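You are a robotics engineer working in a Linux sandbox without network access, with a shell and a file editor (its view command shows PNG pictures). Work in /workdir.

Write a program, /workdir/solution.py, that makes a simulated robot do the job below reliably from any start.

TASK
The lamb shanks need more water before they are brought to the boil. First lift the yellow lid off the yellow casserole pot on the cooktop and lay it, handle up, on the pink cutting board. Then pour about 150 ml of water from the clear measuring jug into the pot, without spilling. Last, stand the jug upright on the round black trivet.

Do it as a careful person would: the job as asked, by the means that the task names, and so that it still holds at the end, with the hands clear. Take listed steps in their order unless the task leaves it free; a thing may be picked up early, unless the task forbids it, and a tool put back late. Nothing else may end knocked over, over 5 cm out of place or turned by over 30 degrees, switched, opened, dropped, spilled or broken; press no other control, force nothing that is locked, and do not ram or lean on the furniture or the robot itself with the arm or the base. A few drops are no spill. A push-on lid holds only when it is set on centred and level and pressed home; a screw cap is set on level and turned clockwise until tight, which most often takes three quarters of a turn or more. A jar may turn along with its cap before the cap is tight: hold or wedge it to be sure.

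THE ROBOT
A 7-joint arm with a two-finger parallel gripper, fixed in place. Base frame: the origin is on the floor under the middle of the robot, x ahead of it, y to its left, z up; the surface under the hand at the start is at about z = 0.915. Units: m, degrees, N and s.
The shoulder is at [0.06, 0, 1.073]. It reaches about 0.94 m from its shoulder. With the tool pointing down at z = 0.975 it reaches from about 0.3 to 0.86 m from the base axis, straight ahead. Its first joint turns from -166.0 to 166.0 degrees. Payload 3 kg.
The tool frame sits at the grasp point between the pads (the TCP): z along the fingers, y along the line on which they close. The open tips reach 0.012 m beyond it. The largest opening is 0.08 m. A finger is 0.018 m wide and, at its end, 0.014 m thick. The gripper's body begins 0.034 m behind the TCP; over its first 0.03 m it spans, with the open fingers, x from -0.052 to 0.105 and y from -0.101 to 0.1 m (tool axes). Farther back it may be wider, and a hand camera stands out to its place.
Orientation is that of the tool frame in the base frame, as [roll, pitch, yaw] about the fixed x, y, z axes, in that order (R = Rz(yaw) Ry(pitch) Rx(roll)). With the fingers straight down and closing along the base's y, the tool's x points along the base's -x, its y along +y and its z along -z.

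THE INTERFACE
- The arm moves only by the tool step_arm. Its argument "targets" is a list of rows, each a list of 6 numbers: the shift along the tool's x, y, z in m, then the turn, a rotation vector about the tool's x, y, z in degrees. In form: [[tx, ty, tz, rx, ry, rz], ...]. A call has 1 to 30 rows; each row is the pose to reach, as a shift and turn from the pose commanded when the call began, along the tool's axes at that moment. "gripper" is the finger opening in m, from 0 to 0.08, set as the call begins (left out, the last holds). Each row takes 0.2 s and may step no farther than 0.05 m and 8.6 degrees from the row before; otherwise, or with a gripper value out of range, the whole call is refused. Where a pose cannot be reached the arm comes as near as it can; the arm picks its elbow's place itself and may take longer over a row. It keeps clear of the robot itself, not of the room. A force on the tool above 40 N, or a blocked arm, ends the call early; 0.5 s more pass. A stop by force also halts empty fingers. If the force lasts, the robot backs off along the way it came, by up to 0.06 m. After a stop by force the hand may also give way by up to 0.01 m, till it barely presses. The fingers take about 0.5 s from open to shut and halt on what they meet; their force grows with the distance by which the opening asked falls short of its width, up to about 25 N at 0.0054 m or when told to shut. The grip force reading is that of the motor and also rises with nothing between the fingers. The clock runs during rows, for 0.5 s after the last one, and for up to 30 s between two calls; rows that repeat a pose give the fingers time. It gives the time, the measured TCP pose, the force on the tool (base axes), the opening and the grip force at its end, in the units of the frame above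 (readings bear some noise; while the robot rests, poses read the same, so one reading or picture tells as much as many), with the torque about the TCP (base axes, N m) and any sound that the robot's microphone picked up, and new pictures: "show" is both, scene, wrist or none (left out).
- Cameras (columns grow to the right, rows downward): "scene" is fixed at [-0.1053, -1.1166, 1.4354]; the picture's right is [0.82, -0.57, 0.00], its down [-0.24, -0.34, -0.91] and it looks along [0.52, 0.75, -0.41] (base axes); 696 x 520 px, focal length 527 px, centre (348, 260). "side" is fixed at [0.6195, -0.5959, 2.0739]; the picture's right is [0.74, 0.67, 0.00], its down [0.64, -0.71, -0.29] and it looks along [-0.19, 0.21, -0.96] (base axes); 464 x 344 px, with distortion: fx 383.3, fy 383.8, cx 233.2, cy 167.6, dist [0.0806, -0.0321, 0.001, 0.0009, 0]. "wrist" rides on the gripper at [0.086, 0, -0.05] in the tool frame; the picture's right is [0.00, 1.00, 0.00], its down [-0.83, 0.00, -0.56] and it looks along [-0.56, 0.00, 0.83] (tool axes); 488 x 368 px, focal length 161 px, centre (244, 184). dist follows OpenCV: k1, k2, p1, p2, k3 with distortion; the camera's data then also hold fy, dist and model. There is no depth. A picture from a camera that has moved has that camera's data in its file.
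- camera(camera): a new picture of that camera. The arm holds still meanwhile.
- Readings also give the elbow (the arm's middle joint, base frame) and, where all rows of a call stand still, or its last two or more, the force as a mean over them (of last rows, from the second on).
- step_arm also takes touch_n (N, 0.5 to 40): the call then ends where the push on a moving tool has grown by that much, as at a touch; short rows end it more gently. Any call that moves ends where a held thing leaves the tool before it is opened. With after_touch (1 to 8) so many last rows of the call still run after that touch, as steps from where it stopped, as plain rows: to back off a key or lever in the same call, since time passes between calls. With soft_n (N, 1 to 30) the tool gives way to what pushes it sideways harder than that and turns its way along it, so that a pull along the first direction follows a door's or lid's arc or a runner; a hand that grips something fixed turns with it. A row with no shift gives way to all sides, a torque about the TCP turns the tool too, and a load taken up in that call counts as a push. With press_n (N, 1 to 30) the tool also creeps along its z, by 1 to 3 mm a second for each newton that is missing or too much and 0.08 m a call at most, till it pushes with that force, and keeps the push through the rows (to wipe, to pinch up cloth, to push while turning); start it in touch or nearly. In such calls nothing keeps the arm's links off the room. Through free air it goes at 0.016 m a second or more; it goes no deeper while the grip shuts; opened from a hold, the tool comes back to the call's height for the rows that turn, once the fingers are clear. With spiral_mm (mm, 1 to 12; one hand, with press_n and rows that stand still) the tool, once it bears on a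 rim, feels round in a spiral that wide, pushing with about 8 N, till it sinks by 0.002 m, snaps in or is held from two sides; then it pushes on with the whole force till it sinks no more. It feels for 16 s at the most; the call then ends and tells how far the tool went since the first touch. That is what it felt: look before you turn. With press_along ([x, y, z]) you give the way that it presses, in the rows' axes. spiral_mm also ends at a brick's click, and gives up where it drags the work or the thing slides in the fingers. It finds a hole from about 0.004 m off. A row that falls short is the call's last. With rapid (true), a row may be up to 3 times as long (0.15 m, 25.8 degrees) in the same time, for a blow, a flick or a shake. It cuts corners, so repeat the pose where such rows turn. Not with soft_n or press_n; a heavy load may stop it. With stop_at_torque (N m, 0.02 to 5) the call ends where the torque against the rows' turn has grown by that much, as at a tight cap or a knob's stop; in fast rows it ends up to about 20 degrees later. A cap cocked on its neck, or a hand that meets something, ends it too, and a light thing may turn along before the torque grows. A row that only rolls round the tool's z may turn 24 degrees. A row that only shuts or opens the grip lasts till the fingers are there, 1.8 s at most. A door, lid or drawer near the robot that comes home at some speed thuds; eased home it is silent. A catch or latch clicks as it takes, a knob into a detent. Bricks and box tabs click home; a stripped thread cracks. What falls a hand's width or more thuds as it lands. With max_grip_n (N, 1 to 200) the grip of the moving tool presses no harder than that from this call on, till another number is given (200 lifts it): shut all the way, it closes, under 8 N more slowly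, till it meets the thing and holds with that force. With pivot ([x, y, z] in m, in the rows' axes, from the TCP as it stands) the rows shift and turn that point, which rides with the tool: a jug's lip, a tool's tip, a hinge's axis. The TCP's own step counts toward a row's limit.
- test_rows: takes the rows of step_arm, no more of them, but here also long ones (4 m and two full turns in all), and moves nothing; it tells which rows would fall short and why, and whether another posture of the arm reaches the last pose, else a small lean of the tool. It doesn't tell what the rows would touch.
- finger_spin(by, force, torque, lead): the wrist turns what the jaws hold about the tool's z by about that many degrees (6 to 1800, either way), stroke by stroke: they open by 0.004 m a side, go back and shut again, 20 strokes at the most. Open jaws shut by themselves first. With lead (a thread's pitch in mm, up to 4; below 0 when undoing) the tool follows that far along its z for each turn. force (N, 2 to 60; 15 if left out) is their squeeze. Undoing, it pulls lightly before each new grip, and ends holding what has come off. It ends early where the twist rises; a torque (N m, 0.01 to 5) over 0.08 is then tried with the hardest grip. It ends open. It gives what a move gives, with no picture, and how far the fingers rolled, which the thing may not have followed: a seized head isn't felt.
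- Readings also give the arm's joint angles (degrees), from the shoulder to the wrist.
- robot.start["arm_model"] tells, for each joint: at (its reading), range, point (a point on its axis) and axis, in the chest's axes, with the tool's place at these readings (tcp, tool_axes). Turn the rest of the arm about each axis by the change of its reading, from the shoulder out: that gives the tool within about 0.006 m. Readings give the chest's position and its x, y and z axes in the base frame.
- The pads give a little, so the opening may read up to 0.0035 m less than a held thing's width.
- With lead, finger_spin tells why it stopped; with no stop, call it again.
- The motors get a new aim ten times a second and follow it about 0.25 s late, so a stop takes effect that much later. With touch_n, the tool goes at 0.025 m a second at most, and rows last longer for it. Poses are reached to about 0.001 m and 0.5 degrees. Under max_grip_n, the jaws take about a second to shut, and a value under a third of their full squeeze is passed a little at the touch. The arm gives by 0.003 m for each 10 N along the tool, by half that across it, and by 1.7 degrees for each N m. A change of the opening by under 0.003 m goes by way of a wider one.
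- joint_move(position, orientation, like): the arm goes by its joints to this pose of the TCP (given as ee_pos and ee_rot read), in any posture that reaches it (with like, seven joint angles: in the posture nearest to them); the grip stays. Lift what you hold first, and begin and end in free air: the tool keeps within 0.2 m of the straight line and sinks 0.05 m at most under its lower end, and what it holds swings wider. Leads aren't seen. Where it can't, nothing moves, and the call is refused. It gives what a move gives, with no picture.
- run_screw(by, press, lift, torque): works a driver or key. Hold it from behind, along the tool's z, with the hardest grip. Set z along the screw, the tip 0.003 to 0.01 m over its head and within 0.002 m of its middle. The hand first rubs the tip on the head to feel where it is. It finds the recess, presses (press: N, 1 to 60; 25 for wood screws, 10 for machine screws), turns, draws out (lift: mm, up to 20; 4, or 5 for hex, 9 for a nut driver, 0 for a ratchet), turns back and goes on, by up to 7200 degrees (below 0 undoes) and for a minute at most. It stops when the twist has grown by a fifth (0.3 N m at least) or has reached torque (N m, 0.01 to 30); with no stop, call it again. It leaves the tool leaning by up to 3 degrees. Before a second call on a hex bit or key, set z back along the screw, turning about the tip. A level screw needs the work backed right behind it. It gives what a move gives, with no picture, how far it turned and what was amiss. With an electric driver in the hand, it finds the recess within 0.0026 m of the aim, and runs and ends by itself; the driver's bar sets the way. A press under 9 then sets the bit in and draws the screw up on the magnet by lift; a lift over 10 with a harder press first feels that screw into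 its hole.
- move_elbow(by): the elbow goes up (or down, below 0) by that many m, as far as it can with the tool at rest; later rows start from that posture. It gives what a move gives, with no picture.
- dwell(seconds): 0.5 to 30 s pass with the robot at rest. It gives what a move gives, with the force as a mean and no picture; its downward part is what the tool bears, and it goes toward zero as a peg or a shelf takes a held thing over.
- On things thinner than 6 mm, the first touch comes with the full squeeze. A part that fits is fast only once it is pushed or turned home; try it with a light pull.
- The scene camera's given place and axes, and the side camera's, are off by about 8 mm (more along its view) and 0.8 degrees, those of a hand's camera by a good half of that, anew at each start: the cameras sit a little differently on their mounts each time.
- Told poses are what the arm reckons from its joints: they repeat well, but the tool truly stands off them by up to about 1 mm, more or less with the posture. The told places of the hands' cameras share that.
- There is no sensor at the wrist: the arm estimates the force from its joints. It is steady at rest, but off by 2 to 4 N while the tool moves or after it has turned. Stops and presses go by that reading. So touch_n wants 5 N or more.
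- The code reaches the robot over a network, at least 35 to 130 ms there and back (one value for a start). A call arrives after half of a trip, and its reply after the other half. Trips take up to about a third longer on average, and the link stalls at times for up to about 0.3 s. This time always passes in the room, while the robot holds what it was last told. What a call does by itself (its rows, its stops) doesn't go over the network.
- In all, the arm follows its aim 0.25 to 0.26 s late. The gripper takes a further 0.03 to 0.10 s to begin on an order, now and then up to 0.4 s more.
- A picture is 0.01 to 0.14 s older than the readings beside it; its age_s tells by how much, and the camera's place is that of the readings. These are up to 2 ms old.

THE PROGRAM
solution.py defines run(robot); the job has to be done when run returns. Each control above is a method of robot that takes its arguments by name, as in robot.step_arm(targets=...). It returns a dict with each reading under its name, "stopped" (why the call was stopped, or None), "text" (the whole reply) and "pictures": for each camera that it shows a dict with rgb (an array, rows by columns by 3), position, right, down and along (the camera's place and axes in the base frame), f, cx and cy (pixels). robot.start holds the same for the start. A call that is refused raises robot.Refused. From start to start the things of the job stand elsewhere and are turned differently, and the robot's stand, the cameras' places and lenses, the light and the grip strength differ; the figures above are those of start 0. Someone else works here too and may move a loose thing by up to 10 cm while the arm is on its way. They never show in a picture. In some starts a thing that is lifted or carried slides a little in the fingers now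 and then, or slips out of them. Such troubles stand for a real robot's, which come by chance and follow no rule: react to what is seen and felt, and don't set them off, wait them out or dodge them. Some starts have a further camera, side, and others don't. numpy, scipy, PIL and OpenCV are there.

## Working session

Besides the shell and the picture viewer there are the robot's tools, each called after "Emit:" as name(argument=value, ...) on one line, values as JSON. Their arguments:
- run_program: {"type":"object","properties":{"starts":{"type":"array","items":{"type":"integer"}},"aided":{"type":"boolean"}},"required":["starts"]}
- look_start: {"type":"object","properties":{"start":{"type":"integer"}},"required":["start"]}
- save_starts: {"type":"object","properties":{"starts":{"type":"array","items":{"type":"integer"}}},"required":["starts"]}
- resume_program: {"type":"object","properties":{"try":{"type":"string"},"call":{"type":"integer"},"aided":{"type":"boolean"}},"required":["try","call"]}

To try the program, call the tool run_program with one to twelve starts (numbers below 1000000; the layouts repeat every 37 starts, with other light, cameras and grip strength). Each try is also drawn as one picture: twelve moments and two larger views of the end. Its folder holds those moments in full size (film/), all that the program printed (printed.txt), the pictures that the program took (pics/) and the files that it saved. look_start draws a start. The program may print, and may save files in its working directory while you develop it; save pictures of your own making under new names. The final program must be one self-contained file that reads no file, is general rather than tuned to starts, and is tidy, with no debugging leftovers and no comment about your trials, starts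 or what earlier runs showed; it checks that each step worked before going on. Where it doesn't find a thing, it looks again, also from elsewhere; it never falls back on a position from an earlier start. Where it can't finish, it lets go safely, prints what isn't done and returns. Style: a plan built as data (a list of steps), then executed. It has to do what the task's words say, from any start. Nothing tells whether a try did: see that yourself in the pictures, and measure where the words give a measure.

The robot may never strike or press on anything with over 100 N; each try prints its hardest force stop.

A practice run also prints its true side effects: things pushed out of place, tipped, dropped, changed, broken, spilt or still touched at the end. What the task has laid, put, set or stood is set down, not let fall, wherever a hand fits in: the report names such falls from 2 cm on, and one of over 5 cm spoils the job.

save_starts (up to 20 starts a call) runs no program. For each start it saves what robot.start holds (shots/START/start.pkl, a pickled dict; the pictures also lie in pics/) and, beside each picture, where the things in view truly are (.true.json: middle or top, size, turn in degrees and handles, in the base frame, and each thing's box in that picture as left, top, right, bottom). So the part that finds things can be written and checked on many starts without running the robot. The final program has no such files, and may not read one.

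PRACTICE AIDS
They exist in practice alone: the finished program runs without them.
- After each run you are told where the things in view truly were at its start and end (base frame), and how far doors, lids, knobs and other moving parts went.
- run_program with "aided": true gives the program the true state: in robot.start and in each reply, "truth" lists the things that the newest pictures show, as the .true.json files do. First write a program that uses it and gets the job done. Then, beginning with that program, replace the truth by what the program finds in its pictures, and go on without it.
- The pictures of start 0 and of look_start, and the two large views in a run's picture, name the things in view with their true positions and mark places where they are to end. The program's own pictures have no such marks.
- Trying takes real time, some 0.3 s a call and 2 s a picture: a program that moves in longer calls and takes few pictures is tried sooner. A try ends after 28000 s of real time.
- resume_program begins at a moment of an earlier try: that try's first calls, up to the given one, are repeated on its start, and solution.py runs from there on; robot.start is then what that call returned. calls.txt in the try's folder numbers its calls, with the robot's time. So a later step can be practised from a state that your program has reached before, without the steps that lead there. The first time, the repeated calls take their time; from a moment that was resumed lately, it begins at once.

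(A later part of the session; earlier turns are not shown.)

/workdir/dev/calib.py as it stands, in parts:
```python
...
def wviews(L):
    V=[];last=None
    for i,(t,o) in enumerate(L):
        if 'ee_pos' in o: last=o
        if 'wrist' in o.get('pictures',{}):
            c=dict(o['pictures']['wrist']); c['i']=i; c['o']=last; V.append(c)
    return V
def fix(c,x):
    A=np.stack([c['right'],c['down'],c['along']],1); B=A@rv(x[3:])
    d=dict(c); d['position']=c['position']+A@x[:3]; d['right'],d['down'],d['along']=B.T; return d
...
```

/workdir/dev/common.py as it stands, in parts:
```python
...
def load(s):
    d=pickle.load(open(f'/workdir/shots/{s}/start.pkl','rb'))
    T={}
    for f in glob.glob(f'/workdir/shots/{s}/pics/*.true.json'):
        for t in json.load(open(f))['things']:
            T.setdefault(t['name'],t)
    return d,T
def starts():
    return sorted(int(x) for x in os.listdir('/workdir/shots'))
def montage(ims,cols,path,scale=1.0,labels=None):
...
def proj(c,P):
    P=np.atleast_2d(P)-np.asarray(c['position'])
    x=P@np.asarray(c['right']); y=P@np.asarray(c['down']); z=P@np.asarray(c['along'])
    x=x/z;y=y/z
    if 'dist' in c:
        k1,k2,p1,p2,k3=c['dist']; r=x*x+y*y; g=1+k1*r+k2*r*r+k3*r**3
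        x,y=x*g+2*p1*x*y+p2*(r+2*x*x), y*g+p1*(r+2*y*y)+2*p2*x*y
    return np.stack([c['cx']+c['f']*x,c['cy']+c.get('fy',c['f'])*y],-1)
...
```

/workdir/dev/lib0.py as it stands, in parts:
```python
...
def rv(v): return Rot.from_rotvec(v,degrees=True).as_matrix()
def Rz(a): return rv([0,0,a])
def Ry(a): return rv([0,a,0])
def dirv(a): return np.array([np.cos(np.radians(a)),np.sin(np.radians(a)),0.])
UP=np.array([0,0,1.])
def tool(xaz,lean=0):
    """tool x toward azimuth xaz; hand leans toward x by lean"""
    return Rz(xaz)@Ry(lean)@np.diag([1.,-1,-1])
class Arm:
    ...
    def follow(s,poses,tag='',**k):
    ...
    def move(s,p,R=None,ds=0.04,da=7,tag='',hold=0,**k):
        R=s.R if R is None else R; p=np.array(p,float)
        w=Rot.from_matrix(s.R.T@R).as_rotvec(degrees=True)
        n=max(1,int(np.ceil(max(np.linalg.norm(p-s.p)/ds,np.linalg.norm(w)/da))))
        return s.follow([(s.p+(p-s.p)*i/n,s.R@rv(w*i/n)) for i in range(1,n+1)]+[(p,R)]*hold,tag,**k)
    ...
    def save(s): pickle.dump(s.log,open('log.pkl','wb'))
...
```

Emit:
resume_program(try="004_start0", call=33, aided=true)

```text
start 0: the program ran to its end; ended at 136 s after 28 calls; force stops 1, the hardest at 61 N; side effects: water jug tipped; spilled 70 ml or g; something was spilt; picture: runs/005_start0/film.png
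truly, at the start (base frame, m): casserole lid middle [0.678, -0.159, 1.06], turned -119.0 degrees; pink cutting board middle [0.642, -0.396, 0.922], turned 0.0 degrees; measuring jug middle [0.311, -0.357, 0.987], turned -138.0 degrees; casserole pot middle [0.671, -0.116, 0.97], turned -105.0 degrees; trivet top [0.296, -0.785, 0.933], turned 113.0 degrees; onion wedge middle [0.599, -0.116, 0.969], turned 44.0 degrees; onion wedge middle [0.612, -0.065, 0.97], turned 72.0 degrees; lamb shank middle [0.626, -0.142, 0.952], turned -101.0 degrees; lamb shank middle [0.689, -0.039, 0.956], turned 162.0 degrees
truly, at the end (base frame, m): casserole lid middle [0.643, -0.415, 0.966], turned -135.0 degrees; pink cutting board middle [0.642, -0.396, 0.922], turned 0.0 degrees; measuring jug middle [0.198, -0.685, 0.981], turned 33.0 degrees; casserole pot middle [0.671, -0.116, 0.97], turned -105.0 degrees; trivet top [0.296, -0.785, 0.933], turned 113.0 degrees; trivet middle [0.296, -0.785, 0.924], turned 113.0 degrees; mushroom gills middle [0.538, -0.797, 0.958], turned -70.0 degrees; mushroom gills middle [0.534, -0.81, 0.958], turned -70.0 degrees; mushroom gills middle [0.555, -0.788, 0.958], turned -70.0 degrees; mushroom gills middle [0.54, -0.83, 0.958], turned -70.0 degrees; mushroom stem middle [0.565, -0.815, 0.969], turned -70.0 degrees; mushroom gills middle [0.574, -0.784, 0.958], turned -70.0 degrees; mushroom gills middle [0.55, -0.844, 0.958], turned -70.0 degrees; portobello mushroom middle [0.565, -0.815, 0.951], turned -70.0 degrees; mushroom gills middle [0.585, -0.791, 0.958], turned -70.0 degrees; mushroom gills middle [0.563, -0.846, 0.958], turned -70.0 degrees
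truly, parts that move: back right burner knob turns from 0 (shut) to 190 (open) degrees: 0 at the start, 0 to 0 on the way, 0 at the end; top kitchen unit drawer slides from 0 (shut) to 635 (open) mm: 0 at the start, 0 to 0 on the way, 0 at the end; second kitchen unit drawer slides from 0 (shut) to 635 (open) mm: 0 at the start, 0 to 0 on the way, 0 at the end; front right burner knob turns from 0 (shut) to 190 (open) degrees: 0 at the start, 0 to 0 on the way, 0 at the end; oven dial turns from 0 (shut) to 240 (open) degrees: 0 at the start, 0 to 0 on the way, 0 at the end
 24.9 q [-31.9, 16.1, 16.0, 90.9, 54.9, 74.7, 23.2]  
{'name': 'measuring jug', 'centre': [0.719, -0.021, 1.146], 'size': [0.173, 0.12, 0.145], 'yaw': 68.0, 'tilt': 60, 'foot_top_z': [1.033, 1.259], 'handles': [[0.731, 0.011, 1.219]]}
[]
18 45 t 112.8 [0.742, -0.0374, 1.2101] [143.4, -21.9, 131.1] F [-4.4, -1.5, -0.7] M [-0.08, -0.35, 0.0] w 0.0028 25.0 q [-25.6, 17.4, 14.8, 83.5, 38.2, 74.7, 35.6]  
{'name': 'measuring jug', 'centre': [0.722, -0.015, 1.15], 'size': [0.173, 0.12, 0.145], 'yaw': 67.0, 'tilt': 45, 'foot_top_z': [1.036, 1.264], 'handles': [[0.742, 0.033, 1.212]]}
[]
19  t 115.8 [0.5208, -0.1213, 1.222] [143.4, -21.9, 131.1] F [-4.3, -0.9, -1.4] M [0.11, -0.26, -0.03] w 0.0028 24.9 q [-35.2, -14.8, 3.8, 117.9, 42.2, 86.5, 18.1]  
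20  t 119.2 [0.4689, -0.1681, 1.1195] [-176.1, -0.1, 123.0] F [-3.8, -2.2, -1.7] M [0.36, -0.42, 0.24] w 0.0028 24.9 q [-41.3, -20.0, 18.2, 131.1, 3.1, 70.2, 31.6]  
21  t 124.5 [0.3521, -0.7157, 1.095] [-176.1, 0.0, 123.0] F [-3.2, -2.8, -1.3] M [0.29, -0.4, 0.13] w 0.0028 25.5 q [-66.1, 57.6, -2.3, 25.6, -1.8, 96.2, -10.6]  
22  t 127.7 [0.352, -0.7154, 1.0567] [-176.1, -0.2, 123.0] F [-0.5, 1.1, -2.5] M [0.0, -0.11, 0.11] w 0.0028 24.6 q [-65.5, 49.0, -2.7, 46.8, -1.9, 83.8, -10.1] stopped in row 12: the force on the tool changed by as much as was asked; the commanded pose now lies on the row's line, as far along as the tool got 
23  t 130.1 [0.3521, -0.7155, 1.0556] [-176.1, -0.2, 123.0] F [0.4, 2.3, -1.1] M [-0.16, 0.02, 0.08] w 0.0248 0.0 q [-65.5, 49.0, -2.7, 46.9, -1.8, 83.7, -10.1]  
24  t 131.3 [0.351, -0.7144, 1.1014] [-176.1, 0.1, 123.0] F [-1.2, -0.2, -1.0] M [0.02, -0.13, -0.04] w 0.0248 0.0 q [-66.0, 56.8, -2.7, 26.1, -1.6, 96.3, -10.7]  
25  t 132.8 [0.2778, -0.6858, 1.0631] [179.7, 0.5, 99.9] F [-0.8, 0.0, 0.6] M [0.16, -0.14, 0.04] w 0.08 0.1 q [-70.2, 32.1, -3.1, 74.0, 1.9, 73.3, 6.8]  
26  t 134.0 [0.2779, -0.6746, 1.0342] [-179.1, 12.5, 100.1] F [-0.5, 0.1, -0.3] M [0.07, 0.21, 0.04] w 0.08 0.8 q [-67.3, 23.6, -5.0, 95.1, -0.8, 49.1, 8.8] stopped in row 3: the force on the tool passed its limit at 61 N (the readings are from after the stop); the commanded pose is now the measured one 
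27  t 135.1 [0.2733, -0.6684, 1.0196] [178.2, 20.9, 99.5] F [-4.0, 1.8, 27.7] M [-0.74, -0.75, 0.3] w 0.0784 0.1 q [-67.7, 20.5, -4.8, 105.7, 0.7, 33.1, 7.8]  
28  t 136.5 [0.2751, -0.6715, 1.1389] [179.3, -1.6, 100.3] F [-1.5, -0.6, -0.6] M [0.0, -0.06, 0.21] w 0.08 0.0 q [-69.0, 30.8, -5.3, 64.7, 3.5, 86.1, 5.9]
```

```bash
cd /workdir/dev && grep -v '^\[\]' ../runs/005_start0/printed.txt | head -34 | sed "s/'size[^]]*],//; s/'name': 'measuring jug',//; s/'foot_top[^]]*],//" | cut -c1-190; python3 -c "
from common import *
L=pickle.load(open('../runs/005_start0/log.pkl','rb'))
print(L[24][1]['text'][-400:], L[24][1].keys())
S=[5,8,10,12,16]
montage([L[s][1]['pictures']['wrist']['rgb'][40:,:400] for s in S]+[cv2.resize(L[s][1]['pictures']['scene']['rgb'][70:234,250:450],None,fx=2,fy=2,interpolation=2) for s in S],5,'/tmp/m.png',1,[L[s][0] for s in S]*2)
"
```

```text
0 start t 71.9 [0.2651, -0.3582, 1.0682] [180.0, 0.0, -79.9] F [0.6, 0.3, -4.2] M [-0.06, 0.29, -0.07] w 0.0032 25.1 q [-16.9, -30.5, -39.8, 142.5, -21.3, 63.6, -142.8]  
tilt 3.99999999999995 [ 0.31358067 -0.34956428  0.94095496]
1  t 76.5 [0.4107, -0.1831, 1.1187] [-176.0, 0.2, 164.0] F [-2.2, -1.7, -4.7] M [0.37, -0.23, 0.08] w 0.0032 24.7 q [-34.3, -29.7, 7.3, 141.0, -0.3, 67.4, -11.8]  
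2  t 78.6 [0.4691, -0.168, 1.1192] [-176.1, 0.1, 123.2] F [-3.1, -2.3, -2.3] M [0.38, -0.31, 0.16] w 0.0032 25.3 q [-39.7, -19.8, 16.8, 131.3, 2.4, 69.8, 32.0]  
3  t 82.0 [0.5212, -0.121, 1.2222] [144.0, -21.8, 131.1] F [-5.4, -0.4, -2.7] M [-0.15, -0.41, -0.33] w 0.003 25.1 q [-34.7, -14.7, 3.6, 117.6, 41.6, 86.5, 18.5]  
{ 'centre': [0.501, -0.099, 1.162],  'yaw': 67.0, 'tilt': 44,  'handles': [[0.521, -0.05, 1.223]]}
4  t 85.0 [0.7422, -0.037, 1.2226] [143.7, -22.1, 131.2] F [-4.9, -1.0, -2.8] M [-0.32, -0.53, -0.17] w 0.003 25.4 q [-23.2, 17.7, 11.9, 81.1, 38.6, 76.9, 36.5]  
{ 'centre': [0.722, -0.014, 1.162],  'yaw': 67.0, 'tilt': 45,  'handles': [[0.742, 0.033, 1.224]]}
5 55 t 87.0 [0.7362, -0.0498, 1.2046] [133.4, -25.8, 135.4] F [-4.9, -1.0, -3.7] M [-0.16, -0.22, -0.17] w 0.003 24.2 q [-27.2, 16.4, 12.6, 87.9, 49.9, 75.1, 27.3]  
{ 'centre': [0.72, -0.018, 1.147],  'yaw': 68.0, 'tilt': 55,  'handles': [[0.735, 0.019, 1.217]]}
6 60 t 89.1 [0.7326, -0.0571, 1.2004] [128.4, -27.2, 137.6] F [-4.3, -0.9, -2.4] M [-0.34, -0.1, -0.13] w 0.003 24.9 q [-32.0, 16.4, 16.4, 90.2, 54.0, 75.1, 23.7]  
{ 'centre': [0.718, -0.021, 1.145],  'yaw': 68.0, 'tilt': 60,  'handles': [[0.731, 0.011, 1.218]]}
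7 63 t 91.0 [0.7306, -0.0621, 1.1978] [124.8, -28.1, 139.2] F [-4.9, -0.7, -2.0] M [-0.26, -0.04, -0.38] w 0.003 25.4 q [-33.3, 16.5, 16.5, 91.5, 57.4, 75.7, 21.1]  
{ 'centre': [0.718, -0.023, 1.144],  'yaw': 69.0, 'tilt': 63,  'handles': [[0.728, 0.005, 1.219]]}
8 65 t 93.0 [0.729, -0.0646, 1.1959] [123.0, -28.5, 140.1] F [-5.9, -0.4, -2.0] M [-0.19, -0.2, -0.49] w 0.003 24.7 q [-33.9, 16.6, 16.6, 92.2, 59.1, 76.2, 19.7]  
{ 'centre': [0.717, -0.024, 1.143],  'yaw': 69.0, 'tilt': 64,  'handles': [[0.726, 0.002, 1.219]]}
9 67 t 95.0 [0.7275, -0.068, 1.1927] [120.6, -29.3, 141.2] F [-5.7, -0.1, -1.3] M [-0.33, -0.21, -0.48] w 0.003 24.6 q [-34.7, 16.8, 16.7, 92.9, 61.3, 76.9, 18.1]  
{ 'centre': [0.716, -0.026, 1.141],  'yaw': 69.0, 'tilt': 67,  'handles': [[0.725, -0.002, 1.218]]}
10 69 t 97.0 [0.726, -0.0714, 1.1902] [118.5, -29.5, 142.2] F [-5.8, -1.1, -0.9] M [-0.21, -0.05, -0.36] w 0.003 25.1 q [-35.4, 17.0, 16.7, 93.7, 63.1, 77.3, 16.5]  
{ 'centre': [0.716, -0.028, 1.14],  'yaw': 69.0, 'tilt': 69,  'handles': [[0.723, -0.006, 1.217]]}
11 71 t 98.9 [0.7244, -0.0751, 1.1876] [116.2, -30.1, 143.3] F [-5.5, -1.2, -2.2] M [-0.1, -0.08, -0.38] w 0.003 24.7 q [-36.1, 17.2, 16.7, 94.4, 65.0, 78.1, 15.0]  
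{ 'centre': [0.714, -0.03, 1.138],  'yaw': 69.0, 'tilt': 71,  'handles': [[0.721, -0.011, 1.217]]}
12 73 t 100.9 [0.7227, -0.0785, 1.1846] [113.9, -30.2, 144.4] F [-5.0, 0.1, -1.2] M [-0.29, -0.13, -0.29] w 0.003 24.7 q [-36.9, 17.5, 16.8, 95.2, 66.9, 78.8, 13.1]  
{ 'centre': [0.714, -0.032, 1.137],  'yaw': 71.0, 'tilt': 73,  'handles': [[0.719, -0.015, 1.215]]}
13 75 t 102.9 [0.7214, -0.0817, 1.1814] [111.5, -30.8, 145.7] F [-4.9, 0.6, 0.3] M [-0.34, -0.07, -0.19] w 0.003 24.8 q [-37.6, 17.9, 16.9, 95.7, 68.7, 79.8, 11.9]  
{ 'centre': [0.713, -0.034, 1.135],  'yaw': 70.0, 'tilt': 75,  'handles': [[0.717, -0.02, 1.214]]}
14 76 t 104.9 [0.7203, -0.0837, 1.1799] [110.5, -30.8, 146.2] F [-4.9, 0.1, -0.1] M [-0.25, -0.03, -0.2] w 0.0028 25.2 q [-37.9, 18.1, 16.9, 96.0, 69.4, 80.2, 11.0]  
{ 'centre': [0.712, -0.035, 1.134],  'yaw': 71.0, 'tilt': 76,  'handles': [[0.716, -0.022, 1.214]]}
15 76 t 106.9 [0.7203, -0.0837, 1.1799] [110.5, -30.8, 146.2] F [-5.1, 0.0, -0.2] M [-0.25, -0.05, -0.2] w 0.0028 25.2 q [-37.9, 18.1, 16.9, 96.0, 69.4, 80.2, 11.0]  
{ 'centre': [0.712, -0.035, 1.134],  'yaw': 71.0, 'tilt': 76,  'handles': [[0.716, -0.022, 1.214]]}
16 76 t 108.9 [0.7203, -0.0837, 1.1799] [110.5, -30.8, 146.2] F [-5.2, -0.3, -0.2] M [-0.23, -0.08, -0.2] w 0.0028 24.9 q [-37.9, 18.1, 16.9, 96.0, 69.4, 80.2, 11.0]  
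{ 'centre': [0.712, -0.035, 1.134],  'yaw': 71.0, 'tilt': 76,  'handles': [[0.716, -0.022, 1.214]]}
17 60 t 110.8 [0.7319, -0.0574, 1.2008] [127.7, -27.2, 137.5] F [-4.9, 0.0, -1.3] M [-0.39, -0.17, -0.26] w 0.0028 24.9 q [-31.9, 16.1, 16.0, 90.9, 54.9, 74.7, 23.2]  
{ 'centre': [0.719, -0.021, 1.146],  'yaw': 68.0, 'tilt': 60,  'handles': [[0.731, 0.011, 1.219]]}
dth: 0.0248
finger_force: 0.0
joint angles: [-66.0, 56.8, -2.7, 26.1, -1.6, 96.3, -10.7]
elbow: [0.182, -0.2838, 1.1769]
out of reach, approached as far as the arm can: row 2 (row 2: the arm is stretched; short by 0.021 m and 0.0 degrees)
joints allow a turn about the tool's z of: [130.0, -200.0]
chest position: [-0.0, 0.0001, 1.0731]
chest axes: [[1.0, 0.0, 0.0], [0.0, 1.0, 0.0], [0.0, 0.0, 1.0]] dict_keys(['stopped', 'text', 'clock', 'ee_pos', 'ee_rot', 'wrist_force', 'moment', 'width', 'finger_force', 'joint angles', 'elbow', 'out of reach, approached as far as the arm can', "joints allow a turn about the tool's z of", 'chest position', 'chest axes', 'truth', 'pictures'])
```

View /tmp/m.png

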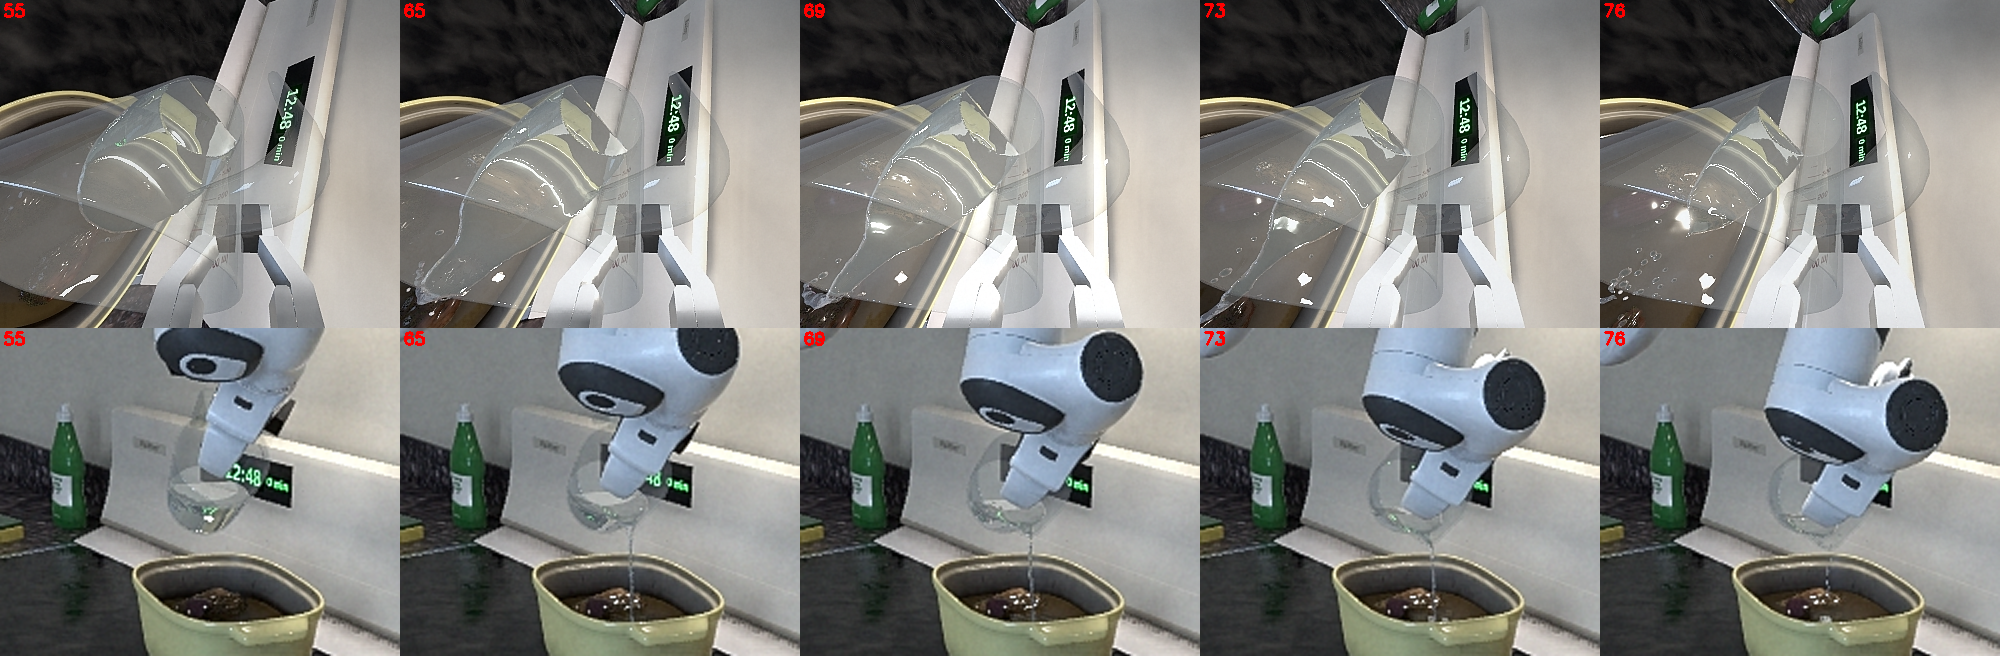

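```bash
cd /workdir
cd dev && cat > t2.py <<'E'
from calib import *
L=pickle.load(open('../runs/004_start0/log.pkl','rb')); x=np.load('cal0.npy'); V={v['i']:fix(v,x) for v in wviews(L)}
yaw=-138.5; c0=np.array([0.311,-0.357,.915])-0.0155*dirv(yaw)
def virt(c,target,half,size):
    a=target-c['position']; d=np.linalg.norm(a); a/=d; r=np.cross(a,UP); r/=np.linalg.norm(r); dn=np.cross(a,r); f=size/2*d/half
    v=dict(position=c['position'],right=r,down=dn,along=a,f=f,cx=size/2,cy=size/2)
    X,Y=np.meshgrid(np.arange(size)+.5,np.arange(size)+.5)
    P=c['position']+np.outer((X.ravel()-size/2)/f,r)+np.outer((Y.ravel()-size/2)/f,dn)+a
    u=(proj(c,P)-.5).reshape(size,size,2).astype(np.float32)
    v['rgb']=cv2.remap(c['rgb'],u[...,0],u[...,1],cv2.INTER_CUBIC); return v
def ring(r,z,n=36): return np.array([c0+r*dirv(a)+z*UP for a in np.arange(0,360,360/n)+yaw])
if __name__=='__main__':
  ims=[]
  for i in (17,22,19,23,24,25):
    v=virt(V[i],c0+0.08*UP,0.13,620); im=np.clip((v['rgb'].astype(float)-20)*1.9,0,255).astype(np.uint8)
    for P,col in ((ring(.06,.145),(255,0,0)),(ring(.05,0),(255,0,0)),(ring(.05,.04),(0,255,0)),(np.array([c0-.071*dirv(yaw)+.145*UP,c0+.0955*dirv(yaw)+.08*UP]),(255,255,0))):
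        for u in proj(v,P): cv2.circle(im,tuple(np.round(u-.5).astype(int)),1,col,-1)
    ims.append(im)
  montage(ims,3,'/tmp/m.png')
E
python3 t2.py
```

```text
(no output)
```

View /tmp/m.png

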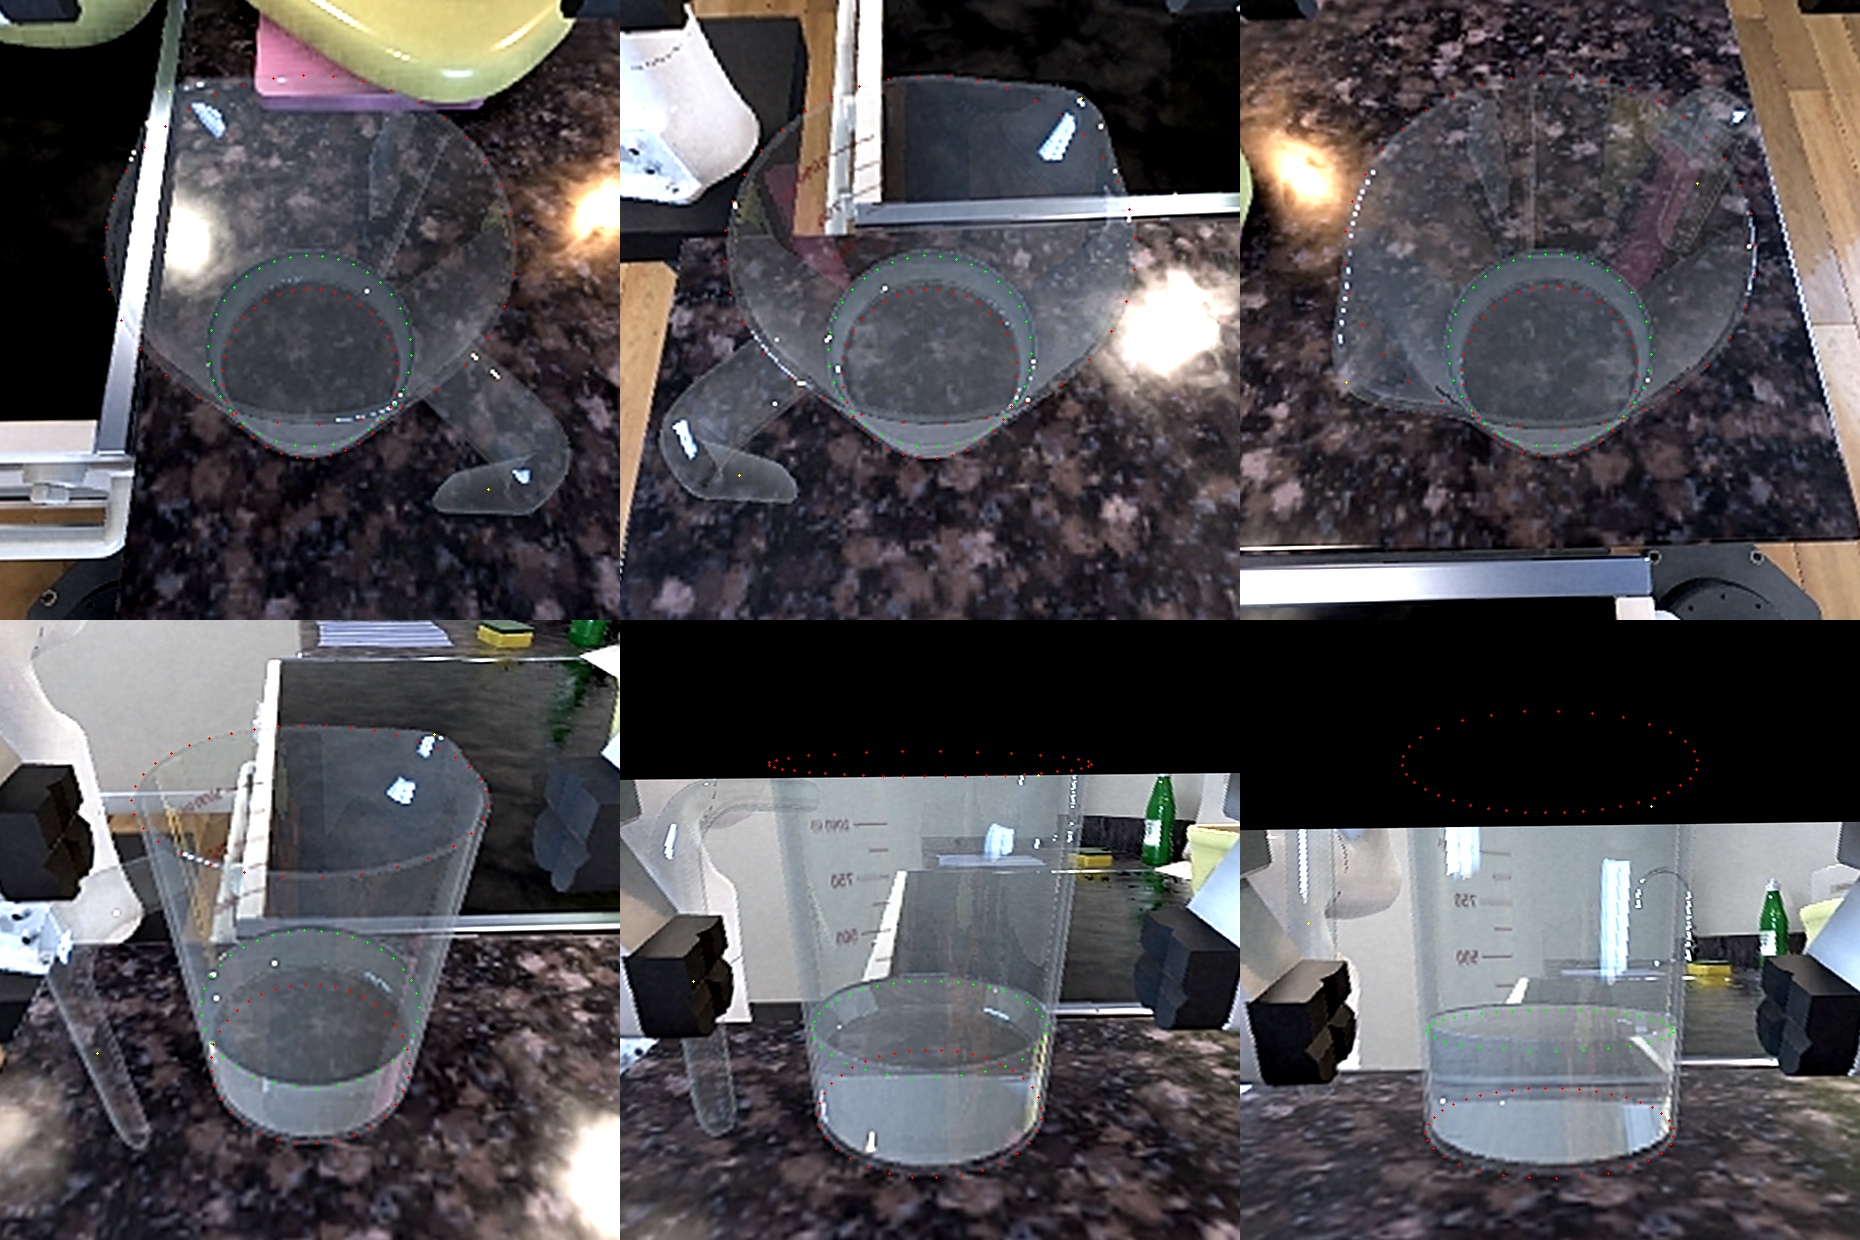

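```bash
cd /workdir/dev && cat > t3.py <<'E'
from calib import *
from scipy.ndimage import map_coordinates, gaussian_filter
out=[]
for s in starts():
    d,T=load(s); c=d['pictures']['scene']; j=T['measuring jug']; c0=np.array(j['centre'])-.0155*dirv(j['yaw']); c0[2]=.915
    g=gaussian_filter(c['rgb'].astype(float).mean(2),0.6); gy=np.gradient(g,axis=0); gy=np.tanh(gy/15)
    v=c['position']-c0; az=np.degrees(np.arctan2(v[1],v[0])); el=np.degrees(np.arcsin(v[2]/np.linalg.norm(v)))
    def arc(r,z,a0): return proj(c,np.array([c0+r*dirv(az+a0+a)+z*UP for a in np.linspace(-70,70,29)]))
    o=np.stack(np.meshgrid(np.arange(-25,25,.5),np.arange(-25,25,.25)),-1).reshape(-1,1,2)
    def sc(u): w=u+o; return map_coordinates(gy,[w[...,1],w[...,0]],order=1).mean(1)
    b=-sc(arc(.048,.003,0)); hs=np.arange(.02,.07,.0005)
    r=[(b+sc(arc(.048+.069*h,h,0))+sc(arc(.048+.069*h,h,180))).max() for h in hs]
    out.append('%d: el %.0f h %.1f (%.2f)'%(s,el,1000*hs[np.argmax(r)],max(r)))
print('; '.join(out))
E
python3 t3.py; cd ..; cat dev/lib0.py > solution.py && cat >> solution.py <<'E'
def run(robot):
    a=Arm(robot)
    try:
        gR=rv(4*dirv(148+90))@tool(148+90); gp=0.058*dirv(148)+0.1235*UP
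        tip=np.array([0.071,0,0.145])
        az=-115
        def pose(T,th,az=az):
            Rj=Rz(az)@Ry(th); pj=np.array(T)-Rj@tip
            return pj+Rj@gp,Rj@gR
        def up(c,az): return np.array(c)+Rz(az)@gp,Rz(az)@gR
        a.follow([up([0.32+0.1*t,-0.35+0.15*t,0.945+0.05*min(1,3*t)],42+(az-42)*t) for t in np.linspace(0,1,28)[1:]])
        c=a.p-a.R@gR.T@gp; T0=c+Rz(az)@tip; T1=np.array([0.45,-0.2,1.15])
        o=a.follow([pose(T0+(T1-T0)*t,45*t) for t in np.linspace(0,1,15)[1:]])
        def at(t): return pose([0.671,-0.116,1.05+0.145*np.cos(np.radians(t+8))],t)
        a.move(*at(45),ds=0.02)
        def tilt(t0,t1,step,hold=0): return a.follow([at(t) for t in np.linspace(t0,t1,int(abs(t1-t0)/step)+2)[1:]]+[at(t1)]*hold)
        def weigh(tag):
            for k in range(2):
                o=robot.dwell(seconds=3); print('W',tag,o['mean force'],o['joint angles'])
        for top in (58,58,58,66,58,70,58,58):
            tilt(45,58,2); weigh('58 up'); tilt(58,top,0.5,15)
            print('TILT',np.degrees(np.arccos((a.mR@gR.T)[2,2])))
            tilt(top,45,2); weigh('45 after %d'%top)
        a.move(*pose(T1,45),ds=0.02)
        a.follow([pose(T0+(T1-T0)*t,45*t) for t in np.linspace(1,0,15)[1:]],show='both')
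        a.follow([pose(T0+(T1-T0)*t,95*t) for t in np.linspace(0,1,25)[1:]]+[pose(T1,95)]*20)
    finally: a.save()
E
```

```text
0: el 31 h 45.0 (1.37); 1: el 51 h 43.5 (1.59); 2: el 44 h 42.5 (1.73); 3: el 55 h 46.5 (1.34); 4: el 46 h 55.0 (0.90); 5: el 55 h 46.5 (1.75); 6: el 43 h 44.0 (1.77); 7: el 39 h 42.5 (1.35); 8: el 35 h 45.0 (1.25); 9: el 50 h 44.5 (1.02); 10: el 59 h 49.5 (1.32); 11: el 40 h 45.0 (1.53); 12: el 34 h 42.5 (1.47); 13: el 71 h 51.5 (1.01); 14: el 27 h 44.0 (1.38); 15: el 39 h 44.0 (1.55); 16: el 22 h 45.0 (1.40); 17: el 60 h 50.0 (0.96); 18: el 46 h 21.5 (0.76); 19: el 25 h 29.0 (0.97); 20: el 31 h 41.5 (1.19); 21: el 33 h 42.5 (1.36); 22: el 24 h 42.5 (1.23); 23: el 32 h 43.5 (1.52); 24: el 25 h 44.5 (1.30); 25: el 29 h 41.5 (1.09); 26: el 25 h 44.5 (1.46); 27: el 48 h 41.5 (1.26); 28: el 49 h 45.0 (1.64); 29: el 35 h 43.0 (1.34); 30: el 42 h 44.5 (1.13); 31: el 51 h 44.0 (1.65); 32: el 58 h 44.5 (1.53); 33: el 30 h 44.5 (1.15); 34: el 61 h 38.5 (1.08); 35: el 52 h 43.0 (1.75); 36: el 36 h 44.5 (1.38); 37: el 46 h 69.5 (0.73); 38: el 52 h 50.5 (1.50); 39: el 34 h 47.0 (0.84)
```

Emit:
resume_program(try="004_start0", call=33, aided=false)

```text
start 0: the program ran to its end; ended at 289 s after 67 calls; force stops 0; side effects: water jug tipped; spilled 142 ml or g; water jug is still touched; something was spilt; picture: runs/006_start0/film.png
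truly, at the start (base frame, m): casserole lid middle [0.678, -0.159, 1.06], turned -119.0 degrees; pink cutting board middle [0.642, -0.396, 0.922], turned 0.0 degrees; measuring jug middle [0.311, -0.357, 0.987], turned -138.0 degrees; casserole pot middle [0.671, -0.116, 0.97], turned -105.0 degrees; trivet top [0.296, -0.785, 0.933], turned 113.0 degrees; onion wedge middle [0.599, -0.116, 0.969], turned 44.0 degrees; onion wedge middle [0.612, -0.065, 0.97], turned 72.0 degrees; lamb shank middle [0.626, -0.142, 0.952], turned -101.0 degrees; lamb shank middle [0.689, -0.039, 0.956], turned 162.0 degrees
truly, at the end (base frame, m): casserole lid middle [0.643, -0.415, 0.966], turned -135.0 degrees; pink cutting board middle [0.642, -0.396, 0.922], turned 0.0 degrees; measuring jug middle [0.479, -0.144, 1.242], turned -137.0 degrees; casserole pot middle [0.671, -0.116, 0.97], turned -105.0 degrees; trivet top [0.296, -0.785, 0.933], turned 113.0 degrees; onion wedge middle [0.599, -0.116, 0.969], turned 44.0 degrees; onion wedge middle [0.612, -0.065, 0.97], turned 71.0 degrees; lamb shank middle [0.626, -0.142, 0.952], turned -101.0 degrees; onion wedge middle [0.665, -0.07, 0.981], turned -148.0 degrees; lamb shank middle [0.694, -0.159, 0.952], turned 76.0 degrees; lamb shank middle [0.689, -0.039, 0.956], turned 162.0 degrees
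truly, parts that move: front right burner knob turns from 0 (shut) to 190 (open) degrees: 0 at the start, 0 to 0 on the way, 0 at the end; back right burner knob turns from 0 (shut) to 190 (open) degrees: 0 at the start, 0 to 0 on the way, 0 at the end; top kitchen unit drawer slides from 0 (shut) to 635 (open) mm: 0 at the start, 0 to 0 on the way, 0 at the end; oven dial turns from 0 (shut) to 240 (open) degrees: 0 at the start, 0 to 0 on the way, 0 at the end
.7, 75.0, 35.1]
25  t 230.2 [0.7335, -0.0554, 1.2008] [130.3, -26.6, 136.7] F [-5.3, -1.3, -2.3] M [-0.06, -0.4, -0.21] w 0.0028 25.5 q [-29.7, 16.3, 14.2, 89.6, 52.7, 75.1, 24.8]  
W 58 up [-5.34, -1.24, -2.14] [-29.7, 16.3, 14.2, 89.5, 52.6, 75.1, 24.8]
W 58 up [-5.34, -1.22, -2.03] [-29.7, 16.3, 14.2, 89.5, 52.6, 75.1, 24.8]
26  t 241.1 [0.7335, -0.0554, 1.2007] [130.4, -26.6, 136.7] F [-5.4, -1.3, -2.1] M [-0.04, -0.39, -0.19] w 0.0028 25.4 q [-29.7, 16.3, 14.2, 89.5, 52.6, 75.1, 24.8]  
TILT 57.95345506381767
27  t 243.2 [0.7413, -0.039, 1.2082] [143.4, -21.8, 131.4] F [-4.2, -1.3, -2.3] M [-0.06, -0.38, -0.28] w 0.0028 25.3 q [-24.5, 17.3, 13.2, 83.7, 38.8, 74.9, 34.9]  
W 45 after 58 [-3.97, -1.38, -2.19] [-24.5, 17.3, 13.2, 83.7, 38.8, 74.9, 34.9]
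W 45 after 58 [-3.78, -1.21, -2.2] [-24.5, 17.3, 13.2, 83.7, 38.8, 74.9, 34.9]
28  t 252.3 [0.734, -0.0557, 1.2012] [130.7, -26.6, 136.6] F [-5.2, -0.4, 0.1] M [-0.42, -0.23, -0.19] w 0.0028 24.7 q [-29.5, 16.5, 14.0, 89.1, 52.3, 75.3, 25.1]  
W 58 up [-5.21, -0.51, -0.59] [-29.5, 16.5, 14.0, 89.4, 52.7, 75.1, 24.6]
W 58 up [-5.36, -0.46, -0.5] [-29.5, 16.5, 14.0, 89.4, 52.7, 75.1, 24.6]
29  t 263.3 [0.734, -0.0555, 1.2003] [130.3, -26.5, 136.8] F [-5.6, -0.3, -0.4] M [-0.35, -0.3, -0.12] w 0.0028 25.2 q [-29.5, 16.5, 14.0, 89.4, 52.7, 75.1, 24.6]  
TILT 58.00718344551335
30  t 265.2 [0.7415, -0.0393, 1.2076] [143.6, -21.9, 131.1] F [-4.5, -1.5, -1.9] M [0.09, -0.31, -0.09] w 0.0028 25.2 q [-24.2, 17.4, 13.0, 83.6, 38.6, 74.9, 35.1]  
W 45 after 58 [-4.38, -1.58, -1.58] [-24.3, 17.3, 13.0, 83.7, 38.7, 74.8, 35.1]
W 45 after 58 [-4.41, -1.61, -1.65] [-24.3, 17.3, 13.0, 83.7, 38.7, 74.8, 35.1]
31  t 275.4 [0.5199, -0.1223, 1.2199] [143.5, -21.9, 131.2] F [-4.8, -1.5, -2.4] M [-0.01, -0.31, -0.18] w 0.0028 25.2 q [-37.5, -14.8, 5.7, 118.1, 42.5, 86.7, 17.6]  
32  t 278.7 [0.4689, -0.1691, 1.1195] [-176.4, 0.1, 123.0] F [-4.1, -2.5, -2.1] M [0.33, -0.43, 0.24] w 0.0028 25.0 q [-40.5, -19.9, 17.3, 131.3, 2.9, 69.7, 31.7]  
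33  t 283.3 [0.4862, -0.1851, 1.2635] [107.0, -31.2, 148.0] F [-4.7, 0.0, -1.1] M [-0.22, 0.14, -0.29] w 0.0028 24.7 q [-38.5, -7.5, -10.5, 116.0, 65.6, 108.3, 6.6]  
34  t 287.9 [0.4823, -0.2039, 1.272] [88.2, -31.9, 158.1] F [-4.4, 0.2, 1.0] M [-0.32, 0.22, -0.41] w 0.0028 25.7 q [-39.6, -2.3, -13.7, 116.9, 77.3, 117.9, 4.6]  
35  t 289.2 [0.4823, -0.2039, 1.272] [88.2, -31.9, 158.1] F [-4.2, -0.1, 1.3] M [-0.32, 0.23, -0.39] w 0.0028 24.8 q [-39.6, -2.3, -13.7, 116.9, 77.3, 117.9, 4.6]
```

```bash
cd /workdir && grep -E '^(W|TILT)' runs/006_start0/printed.txt | sed 's/\] .*//; s/\[.*,//' | paste - - - - -
```

```text
W 58 up  -3.23	W 58 up  -2.85	TILT 58.208317073158845	W 45 after 58  -3.53	W 45 after 58  -3.4
W 58 up  -2.88	W 58 up  -2.94	TILT 58.10106408345537	W 45 after 58  -3.47	W 45 after 58  -3.43
W 58 up  -3.09	W 58 up  -3.24	TILT 57.92215663646503	W 45 after 58  -3.33	W 45 after 58  -3.64
W 58 up  -4.29	W 58 up  -4.22	TILT 65.90160060248058	W 45 after 66  -2.4	W 45 after 66  -2.71
W 58 up  -3.15	W 58 up  -3.01	TILT 57.92215663646502	W 45 after 58  -2.96	W 45 after 58  -2.69
W 58 up  -2.05	W 58 up  -1.77	TILT 69.96887943075302	W 45 after 70  -1.72	W 45 after 70  -2.0
W 58 up  -2.14	W 58 up  -2.03	TILT 57.95345506381767	W 45 after 58  -2.19	W 45 after 58  -2.2
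W 58 up  -0.59	W 58 up  -0.5	TILT 58.00718344551335	W 45 after 58  -1.58	W 45 after 58  -1.65
```

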